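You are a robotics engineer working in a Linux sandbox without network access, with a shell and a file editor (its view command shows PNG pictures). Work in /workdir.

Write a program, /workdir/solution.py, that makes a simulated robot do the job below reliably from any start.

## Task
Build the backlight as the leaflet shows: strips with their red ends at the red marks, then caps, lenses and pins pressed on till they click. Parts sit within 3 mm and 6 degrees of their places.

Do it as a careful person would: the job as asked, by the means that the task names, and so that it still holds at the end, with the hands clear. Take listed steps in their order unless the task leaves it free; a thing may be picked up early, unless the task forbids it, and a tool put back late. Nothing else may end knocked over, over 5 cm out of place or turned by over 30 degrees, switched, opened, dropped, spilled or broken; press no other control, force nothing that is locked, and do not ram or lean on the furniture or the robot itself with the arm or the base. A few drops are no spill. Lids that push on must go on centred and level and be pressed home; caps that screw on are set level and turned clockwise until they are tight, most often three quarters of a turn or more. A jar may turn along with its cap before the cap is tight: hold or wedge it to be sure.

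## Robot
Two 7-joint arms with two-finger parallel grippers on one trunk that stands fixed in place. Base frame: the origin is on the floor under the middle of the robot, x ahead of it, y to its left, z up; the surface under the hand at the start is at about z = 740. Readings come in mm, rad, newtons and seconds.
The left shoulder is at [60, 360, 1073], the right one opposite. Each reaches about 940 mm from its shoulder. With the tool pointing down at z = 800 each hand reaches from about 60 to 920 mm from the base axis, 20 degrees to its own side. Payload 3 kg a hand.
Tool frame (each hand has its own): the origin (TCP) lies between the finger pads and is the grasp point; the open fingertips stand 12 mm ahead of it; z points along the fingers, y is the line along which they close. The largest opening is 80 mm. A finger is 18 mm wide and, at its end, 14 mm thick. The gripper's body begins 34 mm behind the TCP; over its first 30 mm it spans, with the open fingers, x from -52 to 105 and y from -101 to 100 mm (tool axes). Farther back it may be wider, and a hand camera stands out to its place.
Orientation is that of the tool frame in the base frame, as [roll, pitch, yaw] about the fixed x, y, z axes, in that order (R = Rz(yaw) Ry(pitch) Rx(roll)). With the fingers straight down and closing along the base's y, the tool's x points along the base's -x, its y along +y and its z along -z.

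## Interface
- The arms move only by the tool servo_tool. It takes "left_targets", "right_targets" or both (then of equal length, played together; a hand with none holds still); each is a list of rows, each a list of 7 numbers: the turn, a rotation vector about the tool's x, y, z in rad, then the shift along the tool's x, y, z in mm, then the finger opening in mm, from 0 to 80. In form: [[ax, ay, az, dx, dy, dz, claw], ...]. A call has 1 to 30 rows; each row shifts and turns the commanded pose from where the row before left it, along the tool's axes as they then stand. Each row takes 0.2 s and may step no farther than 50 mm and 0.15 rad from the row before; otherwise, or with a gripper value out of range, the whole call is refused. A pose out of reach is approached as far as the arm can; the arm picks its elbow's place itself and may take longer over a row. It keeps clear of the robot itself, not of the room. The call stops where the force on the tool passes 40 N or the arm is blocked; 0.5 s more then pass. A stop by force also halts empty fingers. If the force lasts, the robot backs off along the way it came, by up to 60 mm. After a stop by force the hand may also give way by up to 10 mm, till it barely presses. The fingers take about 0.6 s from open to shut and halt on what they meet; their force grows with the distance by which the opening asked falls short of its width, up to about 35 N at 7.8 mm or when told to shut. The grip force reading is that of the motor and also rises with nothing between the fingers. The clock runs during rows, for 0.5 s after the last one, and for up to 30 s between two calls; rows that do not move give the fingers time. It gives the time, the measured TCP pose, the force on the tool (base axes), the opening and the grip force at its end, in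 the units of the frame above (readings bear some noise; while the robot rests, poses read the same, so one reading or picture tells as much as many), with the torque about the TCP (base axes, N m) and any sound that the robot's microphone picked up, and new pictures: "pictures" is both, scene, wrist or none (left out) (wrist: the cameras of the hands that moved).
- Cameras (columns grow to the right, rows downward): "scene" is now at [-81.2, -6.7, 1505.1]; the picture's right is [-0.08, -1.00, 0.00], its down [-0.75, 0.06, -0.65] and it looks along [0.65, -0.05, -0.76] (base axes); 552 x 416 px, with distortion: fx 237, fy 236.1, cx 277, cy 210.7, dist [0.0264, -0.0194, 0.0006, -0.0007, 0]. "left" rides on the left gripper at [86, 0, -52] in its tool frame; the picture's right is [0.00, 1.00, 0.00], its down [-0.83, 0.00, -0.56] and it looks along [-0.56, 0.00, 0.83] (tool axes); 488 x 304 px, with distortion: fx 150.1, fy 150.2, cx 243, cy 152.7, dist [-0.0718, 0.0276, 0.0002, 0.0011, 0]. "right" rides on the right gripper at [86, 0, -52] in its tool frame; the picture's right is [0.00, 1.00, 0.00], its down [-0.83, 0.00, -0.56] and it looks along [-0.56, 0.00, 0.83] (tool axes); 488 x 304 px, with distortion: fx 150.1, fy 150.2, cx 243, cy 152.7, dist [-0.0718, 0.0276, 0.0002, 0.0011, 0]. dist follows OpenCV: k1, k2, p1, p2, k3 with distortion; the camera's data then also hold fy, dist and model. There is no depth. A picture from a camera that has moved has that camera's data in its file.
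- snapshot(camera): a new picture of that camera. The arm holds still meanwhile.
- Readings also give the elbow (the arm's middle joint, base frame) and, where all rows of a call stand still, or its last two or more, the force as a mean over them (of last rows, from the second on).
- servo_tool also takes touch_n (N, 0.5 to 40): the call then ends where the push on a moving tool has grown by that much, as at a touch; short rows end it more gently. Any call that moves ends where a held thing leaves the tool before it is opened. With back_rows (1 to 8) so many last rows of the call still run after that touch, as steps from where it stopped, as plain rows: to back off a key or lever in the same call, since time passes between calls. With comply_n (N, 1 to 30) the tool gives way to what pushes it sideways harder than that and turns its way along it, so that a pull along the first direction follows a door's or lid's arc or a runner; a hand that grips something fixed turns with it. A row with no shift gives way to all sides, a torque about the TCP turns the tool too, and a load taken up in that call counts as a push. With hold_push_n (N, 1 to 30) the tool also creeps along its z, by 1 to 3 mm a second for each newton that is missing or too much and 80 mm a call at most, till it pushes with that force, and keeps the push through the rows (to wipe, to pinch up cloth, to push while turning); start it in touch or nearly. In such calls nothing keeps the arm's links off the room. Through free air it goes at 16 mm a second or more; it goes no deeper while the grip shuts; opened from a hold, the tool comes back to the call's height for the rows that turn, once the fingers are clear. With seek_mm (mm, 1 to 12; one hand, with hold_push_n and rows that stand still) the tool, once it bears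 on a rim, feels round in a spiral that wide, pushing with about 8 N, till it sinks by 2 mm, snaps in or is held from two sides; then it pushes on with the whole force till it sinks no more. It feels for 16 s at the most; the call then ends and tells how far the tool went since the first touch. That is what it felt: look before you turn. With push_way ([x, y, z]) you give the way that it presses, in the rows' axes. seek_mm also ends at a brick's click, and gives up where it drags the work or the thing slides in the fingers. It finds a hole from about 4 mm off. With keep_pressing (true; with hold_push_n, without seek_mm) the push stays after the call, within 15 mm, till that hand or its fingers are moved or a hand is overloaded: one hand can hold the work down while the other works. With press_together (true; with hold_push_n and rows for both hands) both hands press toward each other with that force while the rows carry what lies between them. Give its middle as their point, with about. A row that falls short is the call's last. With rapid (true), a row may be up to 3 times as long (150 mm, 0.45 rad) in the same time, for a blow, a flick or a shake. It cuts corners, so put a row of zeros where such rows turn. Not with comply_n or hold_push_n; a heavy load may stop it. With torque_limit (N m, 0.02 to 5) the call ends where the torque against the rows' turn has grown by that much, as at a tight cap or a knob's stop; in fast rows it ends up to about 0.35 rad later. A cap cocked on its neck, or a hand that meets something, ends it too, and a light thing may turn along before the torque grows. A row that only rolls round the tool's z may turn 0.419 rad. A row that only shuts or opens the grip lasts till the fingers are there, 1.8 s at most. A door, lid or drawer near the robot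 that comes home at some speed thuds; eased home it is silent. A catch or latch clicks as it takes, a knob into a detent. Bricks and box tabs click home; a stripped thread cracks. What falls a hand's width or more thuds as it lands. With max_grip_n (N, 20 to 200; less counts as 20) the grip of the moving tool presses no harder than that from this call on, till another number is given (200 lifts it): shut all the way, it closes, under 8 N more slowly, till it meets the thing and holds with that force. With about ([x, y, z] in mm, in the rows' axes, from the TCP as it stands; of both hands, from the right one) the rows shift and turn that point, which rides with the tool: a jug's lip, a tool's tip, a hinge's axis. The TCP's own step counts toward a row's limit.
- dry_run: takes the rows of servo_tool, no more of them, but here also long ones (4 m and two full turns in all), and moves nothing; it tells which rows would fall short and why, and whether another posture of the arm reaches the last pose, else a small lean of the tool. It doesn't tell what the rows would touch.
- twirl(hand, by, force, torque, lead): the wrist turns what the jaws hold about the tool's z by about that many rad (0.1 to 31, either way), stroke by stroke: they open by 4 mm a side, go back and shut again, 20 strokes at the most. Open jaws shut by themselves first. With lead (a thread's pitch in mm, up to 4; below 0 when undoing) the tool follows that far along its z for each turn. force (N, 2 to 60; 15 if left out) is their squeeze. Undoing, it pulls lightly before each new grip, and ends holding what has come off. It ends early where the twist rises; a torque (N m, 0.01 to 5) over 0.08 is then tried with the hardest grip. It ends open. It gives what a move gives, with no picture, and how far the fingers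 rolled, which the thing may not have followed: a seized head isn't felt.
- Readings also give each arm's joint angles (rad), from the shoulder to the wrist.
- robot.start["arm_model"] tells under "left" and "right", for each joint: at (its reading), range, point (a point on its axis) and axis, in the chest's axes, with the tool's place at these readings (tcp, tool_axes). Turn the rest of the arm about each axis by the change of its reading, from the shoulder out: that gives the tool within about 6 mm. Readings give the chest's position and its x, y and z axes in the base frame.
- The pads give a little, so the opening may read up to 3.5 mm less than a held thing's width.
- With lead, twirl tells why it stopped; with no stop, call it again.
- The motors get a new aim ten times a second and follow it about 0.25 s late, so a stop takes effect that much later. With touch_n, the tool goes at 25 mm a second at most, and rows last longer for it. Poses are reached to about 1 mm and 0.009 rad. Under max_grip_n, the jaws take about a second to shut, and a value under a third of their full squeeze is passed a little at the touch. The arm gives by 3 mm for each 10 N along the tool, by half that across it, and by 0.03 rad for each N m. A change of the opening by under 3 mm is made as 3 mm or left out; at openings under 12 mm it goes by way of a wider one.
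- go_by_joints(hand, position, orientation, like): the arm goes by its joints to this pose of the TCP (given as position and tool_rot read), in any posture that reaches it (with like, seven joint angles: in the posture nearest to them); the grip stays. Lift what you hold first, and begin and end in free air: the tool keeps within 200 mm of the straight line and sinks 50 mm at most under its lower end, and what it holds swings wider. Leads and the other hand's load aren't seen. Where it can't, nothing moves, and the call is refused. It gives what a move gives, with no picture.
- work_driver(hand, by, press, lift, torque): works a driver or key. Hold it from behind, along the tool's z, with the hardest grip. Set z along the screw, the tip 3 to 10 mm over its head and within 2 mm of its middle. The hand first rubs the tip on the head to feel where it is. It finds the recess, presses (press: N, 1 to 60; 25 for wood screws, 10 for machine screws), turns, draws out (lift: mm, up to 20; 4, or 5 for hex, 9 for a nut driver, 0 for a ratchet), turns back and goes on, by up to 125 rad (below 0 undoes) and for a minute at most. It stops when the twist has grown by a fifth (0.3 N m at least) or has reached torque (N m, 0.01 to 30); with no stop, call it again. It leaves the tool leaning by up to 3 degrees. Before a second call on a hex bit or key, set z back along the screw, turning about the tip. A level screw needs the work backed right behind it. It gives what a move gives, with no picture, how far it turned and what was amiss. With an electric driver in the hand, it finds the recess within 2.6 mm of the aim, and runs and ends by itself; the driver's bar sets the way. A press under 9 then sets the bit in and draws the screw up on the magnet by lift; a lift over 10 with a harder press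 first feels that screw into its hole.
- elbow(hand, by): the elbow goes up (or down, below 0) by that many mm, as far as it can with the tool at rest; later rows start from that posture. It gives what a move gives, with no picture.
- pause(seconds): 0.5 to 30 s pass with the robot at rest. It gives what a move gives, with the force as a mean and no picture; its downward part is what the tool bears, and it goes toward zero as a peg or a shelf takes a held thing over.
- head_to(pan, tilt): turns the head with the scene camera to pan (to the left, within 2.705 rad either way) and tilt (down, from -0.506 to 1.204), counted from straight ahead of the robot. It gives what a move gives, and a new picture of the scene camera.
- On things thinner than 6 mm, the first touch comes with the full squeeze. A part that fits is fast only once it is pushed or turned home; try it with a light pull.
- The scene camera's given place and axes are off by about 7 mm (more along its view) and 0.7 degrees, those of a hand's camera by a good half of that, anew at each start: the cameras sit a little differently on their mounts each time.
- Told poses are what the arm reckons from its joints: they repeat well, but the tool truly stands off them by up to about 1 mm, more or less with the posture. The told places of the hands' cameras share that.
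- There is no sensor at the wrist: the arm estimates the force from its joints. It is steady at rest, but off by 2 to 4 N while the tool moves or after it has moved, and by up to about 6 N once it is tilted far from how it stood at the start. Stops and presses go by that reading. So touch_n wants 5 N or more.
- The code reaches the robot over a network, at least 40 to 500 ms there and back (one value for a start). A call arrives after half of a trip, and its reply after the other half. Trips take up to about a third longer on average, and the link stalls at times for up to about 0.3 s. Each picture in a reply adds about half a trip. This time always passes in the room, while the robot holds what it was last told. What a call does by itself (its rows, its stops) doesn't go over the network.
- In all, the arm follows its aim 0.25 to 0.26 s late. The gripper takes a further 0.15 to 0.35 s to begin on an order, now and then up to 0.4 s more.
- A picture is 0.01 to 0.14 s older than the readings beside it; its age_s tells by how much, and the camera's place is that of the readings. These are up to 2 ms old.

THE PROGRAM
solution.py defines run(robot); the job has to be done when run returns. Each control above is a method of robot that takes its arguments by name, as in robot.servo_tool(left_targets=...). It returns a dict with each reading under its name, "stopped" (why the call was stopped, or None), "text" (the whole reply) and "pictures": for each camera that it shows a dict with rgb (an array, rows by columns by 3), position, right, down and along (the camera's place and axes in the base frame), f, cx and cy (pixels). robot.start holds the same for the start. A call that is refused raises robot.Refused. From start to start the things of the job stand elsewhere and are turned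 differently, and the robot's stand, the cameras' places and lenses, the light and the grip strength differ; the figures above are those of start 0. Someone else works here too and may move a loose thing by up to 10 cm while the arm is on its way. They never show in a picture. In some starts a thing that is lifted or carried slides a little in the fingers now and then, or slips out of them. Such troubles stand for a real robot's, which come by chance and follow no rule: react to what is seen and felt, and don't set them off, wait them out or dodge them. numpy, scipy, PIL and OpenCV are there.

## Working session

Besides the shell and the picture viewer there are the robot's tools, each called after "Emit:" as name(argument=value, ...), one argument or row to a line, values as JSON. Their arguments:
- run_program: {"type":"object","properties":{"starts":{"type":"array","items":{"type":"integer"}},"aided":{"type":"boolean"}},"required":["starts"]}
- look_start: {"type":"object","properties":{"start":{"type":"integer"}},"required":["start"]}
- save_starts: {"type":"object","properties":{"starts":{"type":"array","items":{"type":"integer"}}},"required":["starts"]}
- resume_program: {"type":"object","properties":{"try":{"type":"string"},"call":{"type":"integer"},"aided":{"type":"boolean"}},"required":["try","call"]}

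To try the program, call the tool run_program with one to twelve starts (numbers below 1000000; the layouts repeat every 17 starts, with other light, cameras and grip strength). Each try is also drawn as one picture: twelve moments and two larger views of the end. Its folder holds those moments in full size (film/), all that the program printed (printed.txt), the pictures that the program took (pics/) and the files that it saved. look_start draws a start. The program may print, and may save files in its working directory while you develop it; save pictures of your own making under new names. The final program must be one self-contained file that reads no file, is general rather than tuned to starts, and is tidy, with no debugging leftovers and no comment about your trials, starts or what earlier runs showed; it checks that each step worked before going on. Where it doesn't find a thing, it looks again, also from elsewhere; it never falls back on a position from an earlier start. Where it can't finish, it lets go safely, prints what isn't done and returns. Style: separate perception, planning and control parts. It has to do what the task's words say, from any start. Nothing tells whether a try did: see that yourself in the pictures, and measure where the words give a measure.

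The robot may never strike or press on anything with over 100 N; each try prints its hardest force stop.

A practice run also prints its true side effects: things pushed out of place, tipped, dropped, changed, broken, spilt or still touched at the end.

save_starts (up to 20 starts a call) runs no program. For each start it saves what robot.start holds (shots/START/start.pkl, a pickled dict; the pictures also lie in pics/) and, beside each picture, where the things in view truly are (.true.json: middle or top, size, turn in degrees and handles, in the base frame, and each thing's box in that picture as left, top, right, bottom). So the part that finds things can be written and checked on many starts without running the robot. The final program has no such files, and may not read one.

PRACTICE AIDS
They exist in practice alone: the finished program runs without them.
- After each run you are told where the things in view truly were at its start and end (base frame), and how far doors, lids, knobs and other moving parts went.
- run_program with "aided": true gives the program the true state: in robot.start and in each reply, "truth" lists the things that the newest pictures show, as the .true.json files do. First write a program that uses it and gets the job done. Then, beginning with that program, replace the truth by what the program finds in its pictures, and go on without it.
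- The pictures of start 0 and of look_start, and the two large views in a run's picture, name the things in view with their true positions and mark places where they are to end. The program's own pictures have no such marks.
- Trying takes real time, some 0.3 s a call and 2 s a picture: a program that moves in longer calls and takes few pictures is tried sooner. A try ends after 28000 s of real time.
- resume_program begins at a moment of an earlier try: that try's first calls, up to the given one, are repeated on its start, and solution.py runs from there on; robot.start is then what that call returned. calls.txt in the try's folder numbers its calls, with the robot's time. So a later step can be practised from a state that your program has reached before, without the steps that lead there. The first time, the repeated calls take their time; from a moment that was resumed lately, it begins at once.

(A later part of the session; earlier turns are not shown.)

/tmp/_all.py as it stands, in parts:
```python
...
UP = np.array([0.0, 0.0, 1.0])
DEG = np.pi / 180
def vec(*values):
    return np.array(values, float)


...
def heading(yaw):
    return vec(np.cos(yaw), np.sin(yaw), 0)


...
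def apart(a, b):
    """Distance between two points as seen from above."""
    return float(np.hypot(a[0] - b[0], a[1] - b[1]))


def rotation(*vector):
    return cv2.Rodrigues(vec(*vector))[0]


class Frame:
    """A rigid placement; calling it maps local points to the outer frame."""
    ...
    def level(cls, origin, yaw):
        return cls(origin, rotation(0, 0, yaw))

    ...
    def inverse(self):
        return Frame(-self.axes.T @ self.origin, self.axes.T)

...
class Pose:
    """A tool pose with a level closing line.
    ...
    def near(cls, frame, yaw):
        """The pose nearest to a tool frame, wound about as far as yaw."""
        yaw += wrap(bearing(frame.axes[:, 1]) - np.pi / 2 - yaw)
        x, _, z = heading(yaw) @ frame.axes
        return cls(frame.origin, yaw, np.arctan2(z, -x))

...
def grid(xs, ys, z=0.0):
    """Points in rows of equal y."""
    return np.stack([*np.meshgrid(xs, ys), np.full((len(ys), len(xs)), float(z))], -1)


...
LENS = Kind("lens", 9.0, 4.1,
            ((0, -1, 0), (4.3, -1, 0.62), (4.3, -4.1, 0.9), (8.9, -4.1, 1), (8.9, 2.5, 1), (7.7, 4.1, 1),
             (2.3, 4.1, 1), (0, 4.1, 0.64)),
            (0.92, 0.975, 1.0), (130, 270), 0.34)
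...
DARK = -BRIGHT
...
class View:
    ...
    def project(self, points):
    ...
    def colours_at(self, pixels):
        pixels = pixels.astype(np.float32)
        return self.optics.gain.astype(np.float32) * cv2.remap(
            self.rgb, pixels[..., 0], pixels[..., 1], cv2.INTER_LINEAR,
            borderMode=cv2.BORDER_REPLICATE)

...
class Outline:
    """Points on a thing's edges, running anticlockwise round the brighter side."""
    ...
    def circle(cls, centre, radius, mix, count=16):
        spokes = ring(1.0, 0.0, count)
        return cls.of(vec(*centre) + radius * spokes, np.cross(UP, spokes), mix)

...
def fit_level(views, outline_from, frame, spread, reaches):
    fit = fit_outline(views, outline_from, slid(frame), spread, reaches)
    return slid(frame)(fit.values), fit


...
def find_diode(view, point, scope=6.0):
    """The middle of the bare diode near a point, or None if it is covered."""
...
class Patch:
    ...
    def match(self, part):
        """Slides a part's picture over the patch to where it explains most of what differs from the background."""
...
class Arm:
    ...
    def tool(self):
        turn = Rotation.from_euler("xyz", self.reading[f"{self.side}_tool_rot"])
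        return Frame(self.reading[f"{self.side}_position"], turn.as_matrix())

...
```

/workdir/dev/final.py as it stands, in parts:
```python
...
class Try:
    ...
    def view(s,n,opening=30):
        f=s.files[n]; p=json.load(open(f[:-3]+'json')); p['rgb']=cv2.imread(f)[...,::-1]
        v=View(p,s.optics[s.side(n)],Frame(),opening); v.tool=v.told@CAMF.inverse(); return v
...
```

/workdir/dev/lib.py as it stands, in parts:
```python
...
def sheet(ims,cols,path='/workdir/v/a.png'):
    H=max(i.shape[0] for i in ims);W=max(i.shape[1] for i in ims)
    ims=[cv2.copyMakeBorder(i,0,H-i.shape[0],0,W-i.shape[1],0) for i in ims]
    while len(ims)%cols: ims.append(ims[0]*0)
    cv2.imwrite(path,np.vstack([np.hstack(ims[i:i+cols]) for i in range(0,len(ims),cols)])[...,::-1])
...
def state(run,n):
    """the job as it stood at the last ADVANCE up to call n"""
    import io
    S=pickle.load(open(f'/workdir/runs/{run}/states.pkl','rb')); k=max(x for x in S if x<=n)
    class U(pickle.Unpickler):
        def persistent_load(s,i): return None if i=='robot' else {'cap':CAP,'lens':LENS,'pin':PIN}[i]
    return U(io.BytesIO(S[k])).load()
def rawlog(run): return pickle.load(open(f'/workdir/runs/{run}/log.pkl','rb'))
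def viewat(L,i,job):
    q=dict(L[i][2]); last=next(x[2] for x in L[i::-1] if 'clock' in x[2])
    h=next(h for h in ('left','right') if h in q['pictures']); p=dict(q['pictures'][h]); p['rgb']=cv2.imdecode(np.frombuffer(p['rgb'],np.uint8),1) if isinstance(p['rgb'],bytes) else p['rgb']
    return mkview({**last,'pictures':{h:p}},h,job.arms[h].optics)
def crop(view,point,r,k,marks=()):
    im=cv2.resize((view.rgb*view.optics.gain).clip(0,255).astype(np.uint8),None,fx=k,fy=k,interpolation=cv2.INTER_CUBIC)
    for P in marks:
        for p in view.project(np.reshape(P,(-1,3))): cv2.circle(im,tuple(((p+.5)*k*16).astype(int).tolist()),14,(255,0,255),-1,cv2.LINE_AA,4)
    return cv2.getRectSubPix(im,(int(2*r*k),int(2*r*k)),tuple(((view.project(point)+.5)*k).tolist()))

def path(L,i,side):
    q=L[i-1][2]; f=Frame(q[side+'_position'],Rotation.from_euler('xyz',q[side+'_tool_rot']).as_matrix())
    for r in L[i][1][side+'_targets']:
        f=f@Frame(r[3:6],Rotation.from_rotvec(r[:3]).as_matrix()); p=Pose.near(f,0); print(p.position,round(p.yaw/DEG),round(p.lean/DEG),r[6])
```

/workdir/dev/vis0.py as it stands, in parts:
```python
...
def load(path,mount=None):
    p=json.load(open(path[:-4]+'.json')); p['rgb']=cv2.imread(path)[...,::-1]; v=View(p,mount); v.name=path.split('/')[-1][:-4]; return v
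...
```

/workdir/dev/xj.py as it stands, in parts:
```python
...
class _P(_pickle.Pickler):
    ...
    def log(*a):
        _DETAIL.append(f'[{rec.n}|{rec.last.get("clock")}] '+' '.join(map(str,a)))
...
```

View /workdir/v/a.png

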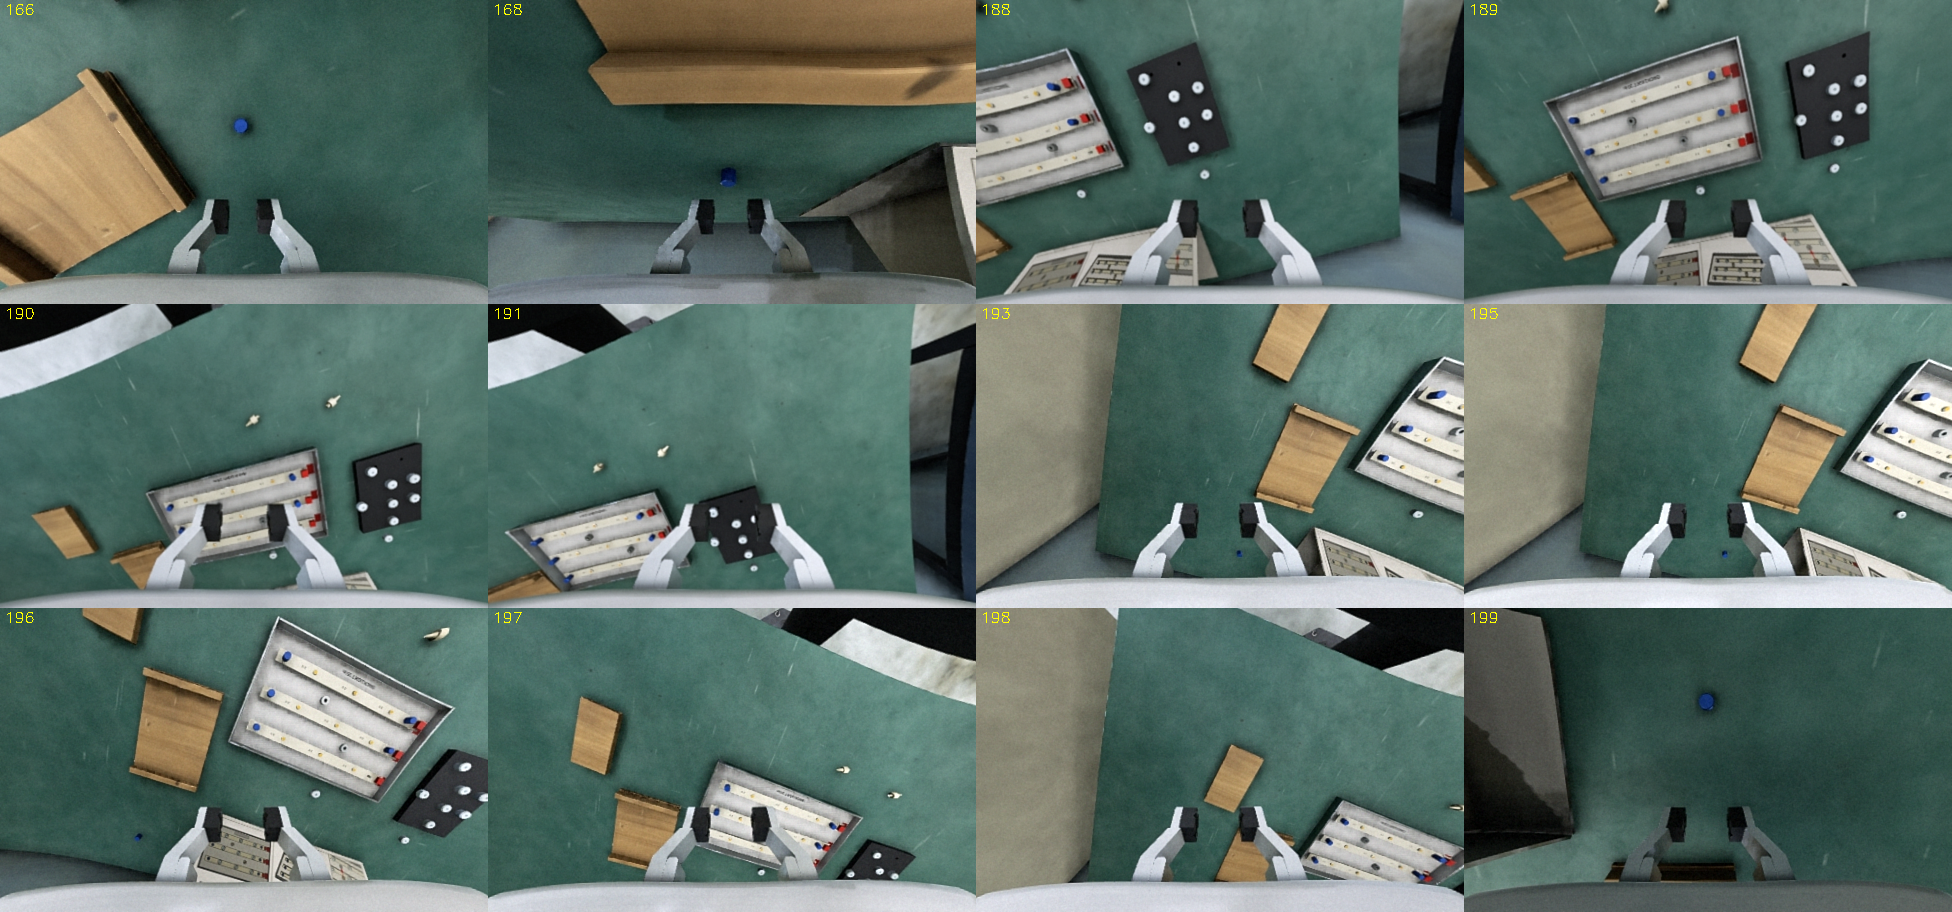

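```bash
cd /workdir/dev; cat > s10.py <<'EOF'
from lib import *
ims=[]
for run,n in (('020_start68',204),('021_start78',233),('026_start110',256),('026_start131',270),('038_start326',331),('038_start330',245)):
    L=rawlog(run); job=state(run,n)
    while not L[n][2]['pictures']: n-=1
    v=viewat(L,n,job); print(run,n)
    ims.append(crop(v,v.tool((0,0,18)),36,6))
sheet(ims,3)
EOF
python3 s10.py && echo ok
```

```text
020_start68 204
021_start78 233
026_start110 256
026_start131 270
038_start326 331
038_start330 237
ok
```

View /workdir/v/a.png

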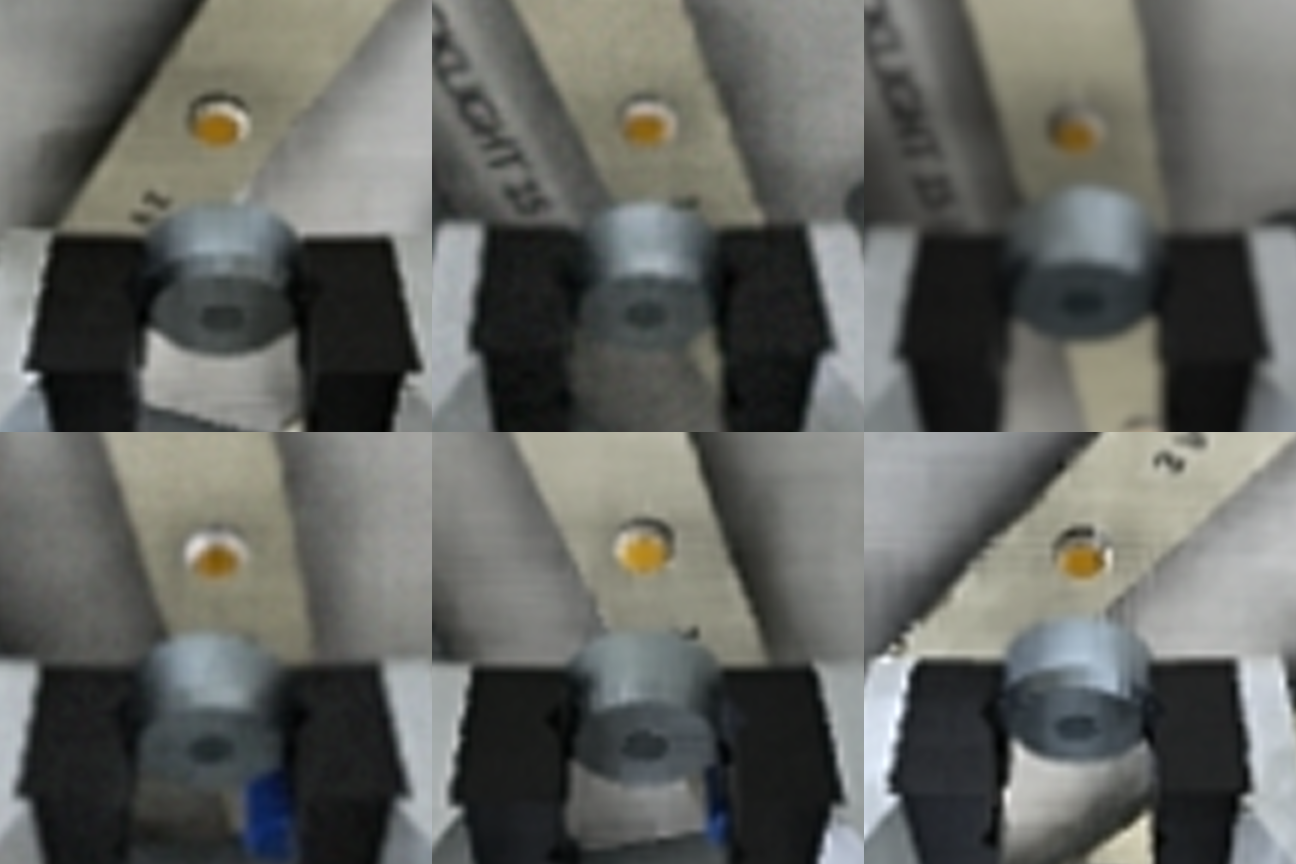

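```bash
cd /workdir/dev; cat > s11.py <<'EOF'
from lib import *
import re,os
from multiprocessing import Pool
def dimple(view,point):
    steps=np.arange(-4,4.1,.25); pts=point+grid(steps,steps)
    light=view.colours_at(view.project(pts)).mean(-1); inner=np.linalg.norm(pts-point,axis=-1)<4
    w=((np.median(light[inner])+light[inner].min())/2-light).clip(0)*inner
    return np.tensordot(w,pts,2)/w.sum(),1-light[inner].min()/np.median(light[inner])
def one(d):
    run=os.path.basename(d); out=[]
    if not os.path.exists(d+'/log.pkl') or not os.path.exists(d+'/detail.txt') or int(run[:3])>38: return out
    D=open(d+'/detail.txt').read()
    if 'ADVANCE lens' not in D or int(re.match(r'\[(\d+)',D)[1])>30: return out
    L=rawlog(run); D=D.split('\n'); kind=None; job=None
    for j,l in enumerate(D):
        m=re.search(r'ADVANCE (\w+)',l)
        if m: kind=m[1]
        if kind!='lens' or 'grip' not in l or 'seating' not in l or j+2>=len(D) or 'chassis (' not in D[j+1] or ' lower ' not in D[j+2]: continue
        g=vec(*map(float,re.search(r'grip [\d.]+ \[(.*?)\]',l)[1].split())); n=int(re.match(r'\[(\d+)',D[j+1])[1]); nl=int(re.match(r'\[(\d+)',D[j+2])[1])
        if not L[n][2]['pictures'] or not L[n][2].get('truth'): continue
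        job=job or state(run,n); v=viewat(L,n,job); v.rgb=v.rgb.astype(np.float32)
        c=re.search(r'array\(\[(.*?)\]\), (-?[\d.]+)',D[j+1]); ch=Frame.level(vec(*map(float,c[1].split(','))),float(c[2])*DEG)
        centre=v.tool(g); top=centre+LENS.half_height*UP; seen,dark=dimple(v,top)
        pose=Pose.near(v.tool,0); ax=rotation(0,0,pose.yaw).T
        loc=ch.inverse()(centre); sx,sy=80*round(loc[0]/80),60*round(loc[1]/60)
        di=find_diode(v,ch((sx,sy,16)))
        T=L[n][2]['truth']; tl=[t for t in T if t['name']=='diode lens' and apart(t['centre'],centre)<6]; ts=[t for t in T if t['name']=='diode strip' and apart(t['centre'],ch((0,sy,0)))<6]
        if di is None or not tl or not ts: continue
        td=vec(*ts[0]['centre'])+sx*heading(ch.yaw)
        h='left' if 'left_targets' in L[nl][1] else 'right'
        land=vec(*L[nl][2][h+'_position'])-v.tool.origin
        # what the program believes, less the truth, for lens minus diode
        err=(vec(*tl[0]['centre'])-td)-(centre-di)
        c1=[t for t in L[nl][2].get('truth') or [] if 'chassis' in t['name']]; c0=[t for t in T if 'chassis' in t['name']]
        mv=vec(*c1[0]['centre'])-c0[0]['centre'] if c0 and c1 else vec(0,0,0)
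        out.append((run,nl,*(ax@(seen-top))[:2],*(ax@err)[:2],*(ax@(centre+land-di))[:2],*(ax@mv)[:2],dark,ch.origin[2]-job.scene.table,pose.lean/DEG))
    return out
with Pool(4) as p: R=sum(p.map(one,sorted(glob.glob('/workdir/runs/0[23]*_start*'))),[])
pickle.dump(R,open('/tmp/s11.pkl','wb'))
A=np.array([r[2:] for r in R]); print(len(A)); print('mean',A.mean(0)); print('sd',A.std(0))
for k,nm in ((0,'x'),(1,'y')):
    print(nm,'err on residual',np.polyfit(A[:,k],A[:,2+k],1),np.corrcoef(A[:,k],A[:,2+k])[0,1].round(2))
print('x err on chassis z',np.polyfit(A[:,9],A[:,2],1),np.corrcoef(A[:,9],A[:,2])[0,1].round(2))
for r in R:
    if np.hypot(*r[8:10])>1.9: print(r[:2],np.round(r[2:],1))
EOF
python3 s11.py
```

```text
358
mean [ 0.58  0.11  0.    0.15  0.07 -0.02  0.01  0.04  0.29  0.35  1.69]
sd [0.97 0.93 0.86 0.75 0.53 0.5  0.41 0.27 0.08 0.31 5.12]
x err on residual [ 0.41 -0.24] 0.47
y err on residual [0.3  0.12] 0.37
x err on chassis z [-0.7   0.25] -0.25
('020_start68', 205) [ 1.4  1.   0.2  0.7  0.6  0.4 -2.1  0.7  0.3  0.   0.3]
('021_start78', 234) [ 2.1 -0.6  1.4 -0.5 -0.9  0.2  2.8  0.   0.3  0.1 -0. ]
('022_start86', 342) [-2.1  1.  -2.   1.5 -0.3  0.6 -1.9  1.2  0.2  0.3  0. ]
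('026_start110', 306) [-0.3 -0.1 -2.2  0.5 -0.2  0.2 -2.   1.   0.3  1.4 -0.1]
('026_start131', 271) [ 1.2 -0.6  1.3 -0.5 -0.7  0.2  3.6 -0.3  0.4  0.7 -0.2]
('038_start326', 332) [ 1.4 -0.7  0.8  0.2 -0.8  0.1  1.9  0.5  0.3  0.4 -0. ]
```

```bash
cd /workdir/dev; cat > s12.py <<'EOF'
"""collects the hover views of lens puts"""
from lib import *
import re,os
from multiprocessing import Pool
def one(d):
    run=os.path.basename(d); out=[]
    if not os.path.exists(d+'/log.pkl') or not os.path.exists(d+'/detail.txt') or int(run[:3])>38: return out
    D=open(d+'/detail.txt').read()
    if 'ADVANCE lens' not in D or int(re.match(r'\[(\d+)',D)[1])>30: return out
    L=rawlog(run); D=D.split('\n'); kind=None; job=None
    for j,l in enumerate(D):
        m=re.search(r'ADVANCE (\w+)',l)
        if m: kind=m[1]
        if kind!='lens' or 'grip' not in l or 'seating' not in l or j+2>=len(D) or 'chassis (' not in D[j+1] or ' lower ' not in D[j+2]: continue
        g=vec(*map(float,re.search(r'grip [\d.]+ \[(.*?)\]',l)[1].split())); n=int(re.match(r'\[(\d+)',D[j+1])[1]); nl=int(re.match(r'\[(\d+)',D[j+2])[1])
        if not L[n][2]['pictures']: continue
        job=job or state(run,n); v=viewat(L,n,job)
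        c=re.search(r'array\(\[(.*?)\]\), (-?[\d.]+)',D[j+1]); ch=Frame.level(vec(*map(float,c[1].split(','))),float(c[2])*DEG)
        centre=v.tool(g); loc=ch.inverse()(centre); sx,sy=80*round(loc[0]/80),60*round(loc[1]/60)
        di=find_diode(v,ch((sx,sy,16)))
        if di is None: continue
        T=L[n][2].get('truth') or []; tl=[t for t in T if t['name']=='diode lens' and apart(t['centre'],centre)<6]; ts=[t for t in T if t['name']=='diode strip' and apart(t['centre'],ch((0,sy,0)))<6]
        h='left' if 'left_targets' in L[nl][1] else 'right'
        land=vec(*L[nl][2][h+'_position'])-v.tool.origin
        err=(vec(*tl[0]['centre'])-vec(*ts[0]['centre'])-sx*heading(ch.yaw))-(centre-di) if tl and ts else None
        v.rgb=v.rgb.astype(np.uint8)
        out.append(dict(run=run,n=nl,view=v,grip=g,chassis=ch,diode=di,err=err,land=land,table=job.scene.table,sx=sx,lens=tl and tl[0],strip=ts and ts[0],side=h))
    return out
with Pool(4) as p: R=sum(p.map(one,sorted(glob.glob('/workdir/runs/0[23]*_start*'))),[])
pickle.dump(R,open('/tmp/s12.pkl','wb')); print(len(R))
EOF
python3 s12.py; cat > s13.py <<'EOF'
from lib import *
R=pickle.load(open('/tmp/s12.pkl','rb'))
def mad(x): return 1.48*np.median(abs(x-np.median(x,0)),0)
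def dimple(view,point):
    steps=np.arange(-7,7.1,.25); pts=point+grid(steps,steps)
    light=view.colours_at(view.project(pts)).mean(-1)
    fine,wide=cv2.GaussianBlur(light,(0,0),5),cv2.GaussianBlur(light,(0,0),11)
    score=(fine/wide)[16:-16,16:-16]; c=np.unravel_index(score.argmin(),score.shape)
    return pts[16:-16,16:-16][c],1-score[c]
rows=[]
for r in R:
    v=r['view']; v.rgb=v.rgb.astype(np.float32); top=v.tool(r['grip'])+LENS.half_height*UP
    ax=rotation(0,0,Pose.near(v.tool,0).yaw).T
    s,d=dimple(v,top)
    rim=Outline.circle((0,0,0),2.3,DARK,16)
    f,fit=fit_level([v],lambda _e:rim,Frame(s),(1,1,.01,.001),(2,2))
    v.gripper_boxes=[]
    f,fit=fit_level([v],lambda _e:rim,Frame(s),(1,1,.01,.001),(2,2))
    r['res']=ax@(f.origin-top); r['e']=None if r['err'] is None else ax@r['err']
    rows.append((*(ax@(s-top))[:2],*r['res'][:2],d,fit.support,*(r['e'][:2] if r['e'] is not None else (np.nan,np.nan))))
A=np.array(rows); print('median',np.nanmedian(A,0)); B=A[np.isfinite(A[:,6])]; print('mad',mad(B)); print('sd',B.std(0))
print('contrast',np.percentile(A[:,4],[1,5,50]),'support',np.percentile(A[:,5],[1,5,50]))
for o in (0,2):
  for k in (0,1):
    ok=(abs(B[:,o+k]-np.median(B[:,o+k]))<2.5)&(B[:,5]>.6); p=np.polyfit(B[ok,o+k],B[ok,6+k],1)
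    print(o,'xy'[k],ok.sum(),p.round(2),'corr',np.corrcoef(B[ok,o+k],B[ok,6+k])[0,1].round(2),'sd',B[ok,6+k].std().round(2),'->',(B[ok,6+k]-np.polyval(p,B[ok,o+k])).std().round(2))
runs=sorted({r['run'] for r in R})
for run in runs:
    X=np.array([x for x,r in zip(A,R) if r['run']==run])
    if np.isfinite(X[:,6]).sum()>4: print(run,len(X),'res',np.median(X[:,2:4],0),mad(X[:,2:4]),'err',np.nanmean(X[:,6:8],0),np.nanstd(X[:,6:8],0))
EOF
python3 s13.py
```

```text
430
median [0.75 0.26 0.82 0.23 0.16 1.   0.01 0.14]
mad [0.72 0.73 0.73 0.72 0.04 0.   0.84 0.77]
sd [0.96 0.67 1.   0.61 0.05 0.15 0.86 0.75]
contrast [-0.    0.04  0.16] support [0.38 0.62 1.  ]
0 x 334 [ 0.55 -0.42] corr 0.52 sd 0.83 -> 0.71
0 y 338 [ 0.78 -0.01] corr 0.68 sd 0.74 -> 0.54
2 x 331 [ 0.63 -0.48] corr 0.58 sd 0.83 -> 0.68
2 y 339 [ 0.9  -0.04] corr 0.73 sd 0.74 -> 0.51
020_start52 9 res [0.78 0.67] [0.58 0.75] err [-0.04  0.1 ] [0.87 0.5 ]
020_start53 8 res [1.28 0.73] [1.14 0.29] err [0.49 0.62] [0.68 0.64]
020_start55 8 res [ 0.43 -0.24] [0.46 0.78] err [-0.5   0.26] [0.63 0.65]
020_start57 9 res [ 0.93 -0.05] [1.2  0.37] err [0.05 0.65] [0.88 0.48]
020_start58 7 res [ 1.17 -0.21] [0.2  1.06] err [ 0.61 -0.58] [0.74 0.83]
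020_start59 9 res [0.7  0.23] [0.34 0.73] err [-0.43  0.  ] [0.47 0.76]
020_start61 9 res [0.9  0.27] [0.2  0.86] err [-0.06  0.31] [0.5  0.65]
020_start63 10 res [ 0.84 -0.2 ] [0.7  0.54] err [ 0.2 -0. ] [0.7  0.45]
020_start64 9 res [1.12 0.72] [0.6  0.63] err [ 0.46 -0.1 ] [0.88 0.64]
020_start65 8 res [0.84 0.63] [0.22 0.43] err [0.04 0.26] [0.61 0.58]
020_start66 8 res [0.81 0.04] [0.44 0.41] err [0.56 0.12] [0.88 0.17]
020_start68 15 res [0.8  0.55] [1.11 0.51] err [0.06 0.04] [0.94 0.59]
021_start70 8 res [0.56 0.71] [0.8  0.31] err [0.19 0.39] [0.94 0.68]
021_start78 9 res [1.08 0.31] [0.87 0.36] err [0.22 0.16] [0.92 0.56]
022_start71 9 res [0.27 0.21] [1.16 0.55] err [-0.34  0.32] [0.74 0.79]
022_start72 8 res [0.5  0.24] [0.48 0.35] err [-0.15  0.18] [0.39 0.52]
022_start74 7 res [ 1.   -0.35] [0.98 0.53] err [-0.13  0.22] [0.84 0.87]
022_start75 8 res [0.47 0.33] [0.41 0.6 ] err [ 0.18 -0.25] [0.71 0.5 ]
022_start76 8 res [1.01 0.13] [0.8  0.42] err [0.76 0.3 ] [0.53 0.64]
022_start77 9 res [0.66 0.14] [1.2  0.73] err [-0.13  0.27] [0.59 0.73]
022_start80 9 res [ 0.58 -0.1 ] [0.26 0.36] err [-0.44 -0.17] [0.52 0.76]
022_start81 9 res [1.08 0.55] [0.35 0.43] err [ 0.43 -0.28] [0.46 0.64]
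022_start82 7 res [1.03 0.55] [0.49 0.39] err [0.18 0.57] [0.6  0.96]
022_start83 8 res [1.41 0.77] [0.63 0.63] err [0.5  0.29] [0.13 0.73]
022_start84 9 res [1.29 0.55] [0.74 0.46] err [0.62 0.34] [0.98 0.78]
022_start86 10 res [-0.14  0.3 ] [0.82 0.34] err [-0.79  0.26] [1.46 0.67]
026_start110 9 res [0.28 0.36] [0.79 0.61] err [-0.92  0.33] [0.78 0.53]
026_start131 9 res [ 1.15 -0.56] [0.39 0.09] err [-0.25 -0.14] [0.99 1.07]
026_start134 8 res [ 0.65 -0.05] [0.58 0.69] err [-0.   -0.07] [0.49 0.85]
026_start139 10 res [1.01 0.02] [1.21 0.4 ] err [ 0.63 -0.09] [0.41 0.31]
026_start52 9 res [0.88 0.76] [0.86 0.8 ] err [-0.1  0.4] [0.79 1.06]
026_start63 10 res [ 0.95 -0.6 ] [0.51 0.55] err [ 0.44 -0.68] [0.65 0.43]
026_start65 7 res [0.86 0.9 ] [0.05 0.18] err [-0.22  0.43] [0.42 0.83]
026_start71 9 res [0.19 0.4 ] [0.95 0.27] err [-0.36  0.17] [0.47 0.83]
026_start77 9 res [0.43 0.38] [0.82 0.5 ] err [-0.3   0.11] [0.86 0.84]
026_start80 9 res [ 0.43 -0.17] [0.41 0.56] err [-0.34 -0.25] [0.62 0.63]
026_start84 7 res [1.16 0.13] [0.97 0.24] err [ 0.07 -0.02] [0.6  0.43]
026_start86 9 res [1.01 0.18] [0.38 0.45] err [-0.34  0.46] [0.66 0.47]
030_start155 7 res [ 1.02 -0.6 ] [0.95 0.28] err [ 0.2  -0.56] [1.05 0.5 ]
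038_start320 8 res [0.56 0.41] [0.32 0.35] err [-0.33  0.33] [0.65 0.34]
038_start321 8 res [0.88 0.5 ] [0.32 0.51] err [0.01 0.48] [0.81 0.88]
038_start322 9 res [0.82 0.42] [1.37 0.61] err [0.14 0.52] [1.38 0.65]
038_start323 9 res [0.93 0.53] [0.54 1.1 ] err [-0.06  0.46] [0.63 0.93]
038_start324 9 res [1.08 0.12] [0.75 0.62] err [-0.25  0.33] [0.76 0.6 ]
038_start325 8 res [ 0.54 -0.17] [1.29 0.33] err [ 0.26 -0.27] [1.   0.92]
038_start326 9 res [0.66 0.23] [0.26 0.5 ] err [0.01 0.16] [0.62 0.43]
038_start327 8 res [0.57 0.65] [0.26 0.62] err [-0.33  0.45] [0.53 0.49]
038_start330 8 res [0.69 0.04] [0.98 0.42] err [ 0.28 -0.14] [1.09 0.61]
038_start331 9 res [0.96 1.07] [0.61 0.38] err [-0.19  0.7 ] [0.61 0.83]
```

```bash
cd /workdir/dev; cat >> s13.py <<'EOF'
print('--- outliers')
for x,r in zip(A,R):
    if r['e'] is not None and (abs(x[2]-.8)>1.9 or abs(x[3]-.2)>1.7 or np.hypot(*r['e'][:2])>2.1):
        v=r['view']; print(r['run'],r['n'],'res',x[2:4],'contrast',x[4].round(2),'sup',x[5].round(2),'err',r['e'][:2],'dz',round(r['lens']['centre'][2]-v.tool(r['grip'])[2],1),'tilt',r['lens']['tilt'],'lean',round(Pose.near(v.tool,0).lean/DEG))
ok=[i for i,r in enumerate(R) if r['e'] is not None and A[i,4]>.06 and A[i,5]>.6 and abs(A[i,2]-.8)<2.5]
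X=np.array([(1,A[i,2],R[i]['chassis'].origin[2]-R[i]['table'],R[i]['grip'][2]-9.5,R[i]['grip'][0],Pose.near(R[i]['view'].tool,0).lean/DEG/10) for i in ok]); y=A[ok,6]
for cols in ((0,1),(0,1,2),(0,1,2,3),(0,1,2,3,4,5)):
    c=np.linalg.lstsq(X[:,cols],y,rcond=None)[0]; print(cols,c,(y-X[:,cols]@c).std().round(2),len(y))
EOF
python3 s13.py | sed -n '/outliers/,$p'
```

```text
--- outliers
020_start55 340 res [4.12 0.52] contrast 0.16 sup 1.0 err [0.53 1.39] dz -0.4 tilt 0 lean 10
020_start57 322 res [2.92 0.24] contrast 0.12 sup 0.56 err [0.46 0.57] dz -1.1 tilt 0 lean 20
020_start57 336 res [-2.27  1.32] contrast 0.0 sup 0.38 err [-1.18  1.47] dz -1.1 tilt 0 lean 0
020_start58 237 res [ 2.22 -0.93] contrast 0.21 sup 1.0 err [ 1.66 -1.3 ] dz -0.1 tilt 0 lean 0
020_start58 254 res [ 2.89 -0.21] contrast 0.18 sup 1.0 err [ 1.87 -0.98] dz -0.3 tilt 0 lean 0
020_start63 179 res [-4.14  0.71] contrast 0.18 sup 0.38 err [-0.15  0.13] dz 0.7 tilt 0 lean 0
020_start63 288 res [3.33 0.62] contrast 0.19 sup 1.0 err [-1.26  0.24] dz -0.2 tilt 0 lean 20
020_start64 212 res [-1.94  0.81] contrast 0.19 sup 1.0 err [-1.43 -0.03] dz -0.8 tilt 0 lean 0
020_start68 515 res [ 4.01 -0.98] contrast 0.02 sup 1.0 err [ 0.85 -0.57] dz 0.8 tilt 0 lean 0
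021_start70 344 res [3.74 0.95] contrast 0.06 sup 0.44 err [1.33 1.42] dz -0.2 tilt 0 lean 20
022_start71 310 res [1.17 0.82] contrast 0.18 sup 1.0 err [1.13 1.93] dz -1.7 tilt 0 lean 0
022_start74 291 res [-3.02 -0.44] contrast -0.03 sup 0.38 err [-1.51  0.87] dz -0.2 tilt 1 lean 0
022_start82 377 res [-1.71  0.49] contrast 0.18 sup 1.0 err [-1.02  0.06] dz -0.2 tilt 1 lean 0
022_start84 216 res [2.12 0.82] contrast 0.03 sup 0.38 err [2.48 1.  ] dz -0.5 tilt 0 lean 10
022_start86 237 res [2.9  0.48] contrast 0.2 sup 1.0 err [2.   0.55] dz -0.3 tilt 0 lean 0
022_start86 299 res [-0.19  0.47] contrast -0.0 sup 0.69 err [-3.01  0.46] dz -0.3 tilt 0 lean 20
022_start86 342 res [-0.09  0.47] contrast 0.04 sup 0.94 err [-1.97  1.51] dz -1.2 tilt 0 lean 0
026_start110 306 res [-0.55  0.35] contrast 0.19 sup 1.0 err [-2.24  0.45] dz -0.7 tilt 0 lean 0
026_start131 303 res [1.55 0.56] contrast -0.0 sup 0.62 err [-1.86  1.49] dz 0.3 tilt 0 lean 20
026_start52 218 res [0.29 1.3 ] contrast 0.2 sup 1.0 err [-1.21  2.22] dz -0.2 tilt 1 lean 0
026_start52 246 res [-4.1  -1.09] contrast -0.01 sup 0.0 err [0.51 0.29] dz -2.2 tilt 0 lean 20
026_start77 336 res [-1.29  0.04] contrast 0.19 sup 1.0 err [-0.68  0.5 ] dz -1.4 tilt 0 lean 10
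026_start84 293 res [3.1  0.24] contrast 0.1 sup 1.0 err [ 1.17 -0.37] dz 0.9 tilt 0 lean 0
026_start86 249 res [-1.21  0.48] contrast -0.01 sup 0.56 err [-1.53  0.66] dz -0.8 tilt 1 lean 20
030_start155 306 res [ 2.76 -0.72] contrast 0.19 sup 1.0 err [ 1.77 -1.51] dz -0.9 tilt 1 lean 0
038_start321 306 res [-0.5   1.47] contrast 0.18 sup 1.0 err [-1.45  2.08] dz -0.3 tilt 0 lean 0
038_start322 250 res [-0.81 -0.07] contrast 0.17 sup 1.0 err [-2.15 -0.59] dz -0.9 tilt 0 lean 0
038_start325 324 res [ 1.64 -0.25] contrast 0.17 sup 1.0 err [ 2.   -0.98] dz -0.6 tilt 0 lean 0
038_start329 388 res [-2.41 -1.48] contrast 0.02 sup 0.62 err [-2.2   0.97] dz -1.7 tilt 1 lean 0
038_start330 239 res [-2.49  0.12] contrast 0.15 sup 1.0 err [ 1.1  -0.32] dz -2.1 tilt 0 lean 0
038_start330 334 res [-1.78 -0.04] contrast 0.17 sup 1.0 err [-1.71 -0.93] dz -0.9 tilt 0 lean 0
(0, 1) [-0.44  0.6 ] 0.66 308
(0, 1, 2) [-0.2   0.63 -0.77] 0.62 308
(0, 1, 2, 3) [-0.18  0.63 -0.77 -0.16] 0.61 308
(0, 1, 2, 3, 4, 5) [-0.18  0.63 -0.77 -0.13 -0.07  0.07] 0.61 308
```

```bash
cd /workdir/dev; cat > s14.py <<'EOF'
from lib import *
R=pickle.load(open('/tmp/s12.pkl','rb')); ims=[]
for key in (('020_start55',340),('020_start57',322),('020_start57',336),('020_start63',179),('020_start63',288),('020_start68',515),('022_start74',291),('022_start84',216),('022_start86',299),('026_start131',303),('026_start52',246),('038_start330',239),('038_start329',388),('026_start86',249),('021_start70',344)):
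    r=[r for r in R if (r['run'],r['n'])==key][0]; v=r['view']; v.rgb=v.rgb.astype(np.float32); top=v.tool(r['grip'])+LENS.half_height*UP
    ims.append(crop(v,top,20,7,[top]))
sheet(ims,5)
EOF
python3 s14.py && echo ok
```

```text
ok
```

View /workdir/v/a.png

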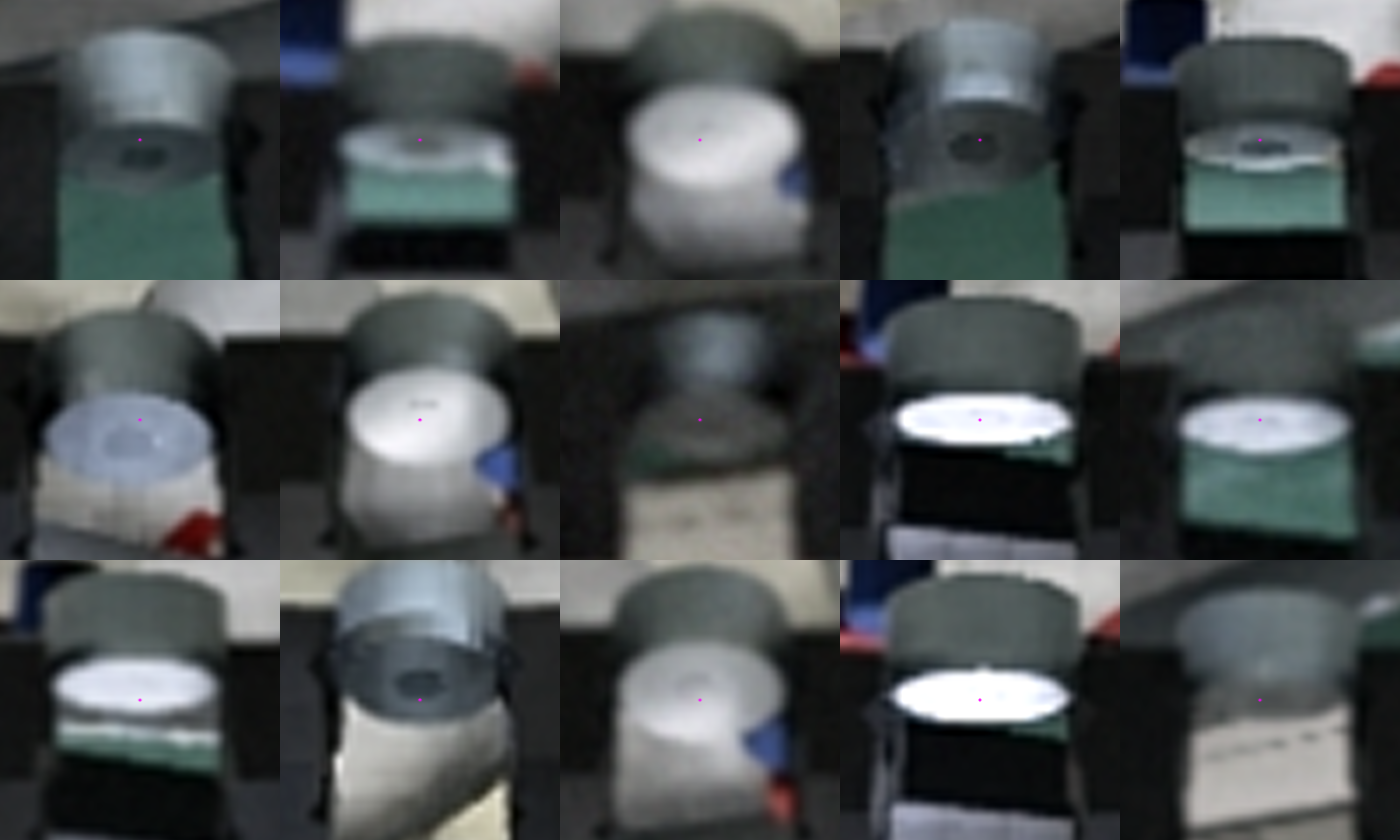

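```bash
cd /workdir && ls src dev bak && wc -l src/*.py && diff -r src bak/src_038 && echo same
```

```text
bak:
final_023.py
final_024.py
final_029.py
final_035.py
src_017
src_020
src_022
src_026
src_028_drawback
src_029
src_035
src_038

dev:
base0.py
c1.py
cal5L.pkl
close.py
cover.py
cover2.py
cover3.py
d1.py
d2.py
d3.py
d4.py
d5.py
d6.py
data.py
drops.py
e1.py
e2.py
e3.py
ed.py
edge.py
endview.py
facing.py
final.py
gal.py
gripstat.py
h1.py
hard.pkl
harness.py
lay.py
lensstat.py
lensxy.py
lib.py
m1.py
m2.py
m3.py
m4.py
m5.py
m6.py
m7.py
mk.sh
mont.py
moved.py
pics.py
plans.py
q.py
resume.txt
s1.py
s10.py
s11.py
s12.py
s13.py
s14.py
s2.py
s3.py
s4.py
s5.py
s6.py
s7.py
s8.py
s9.py
seats.py
show.sh
snaps.py
stripdrift.py
t1.py
t2.py
t3.py
t4.py
t5.py
t6.py
t7.py
t8.py
t9.py
vis0.py
x0.py
x1.py
x2.py
x3.py
xd.py
xdrop.py
xj.py
xl.py
xp.py
xq.py
xs.py

src:
a_geometry.py
b1_view.py
b2_chassis.py
b3_parts.py
b4_scene.py
c1_reach.py
c2_relief.py
c3_planner.py
d_arm.py
e_job.py
   337 src/a_geometry.py
   284 src/b1_view.py
   297 src/b2_chassis.py
   222 src/b3_parts.py
   301 src/b4_scene.py
    62 src/c1_reach.py
    59 src/c2_relief.py
   440 src/c3_planner.py
   234 src/d_arm.py
   486 src/e_job.py
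  2722 total
same
```

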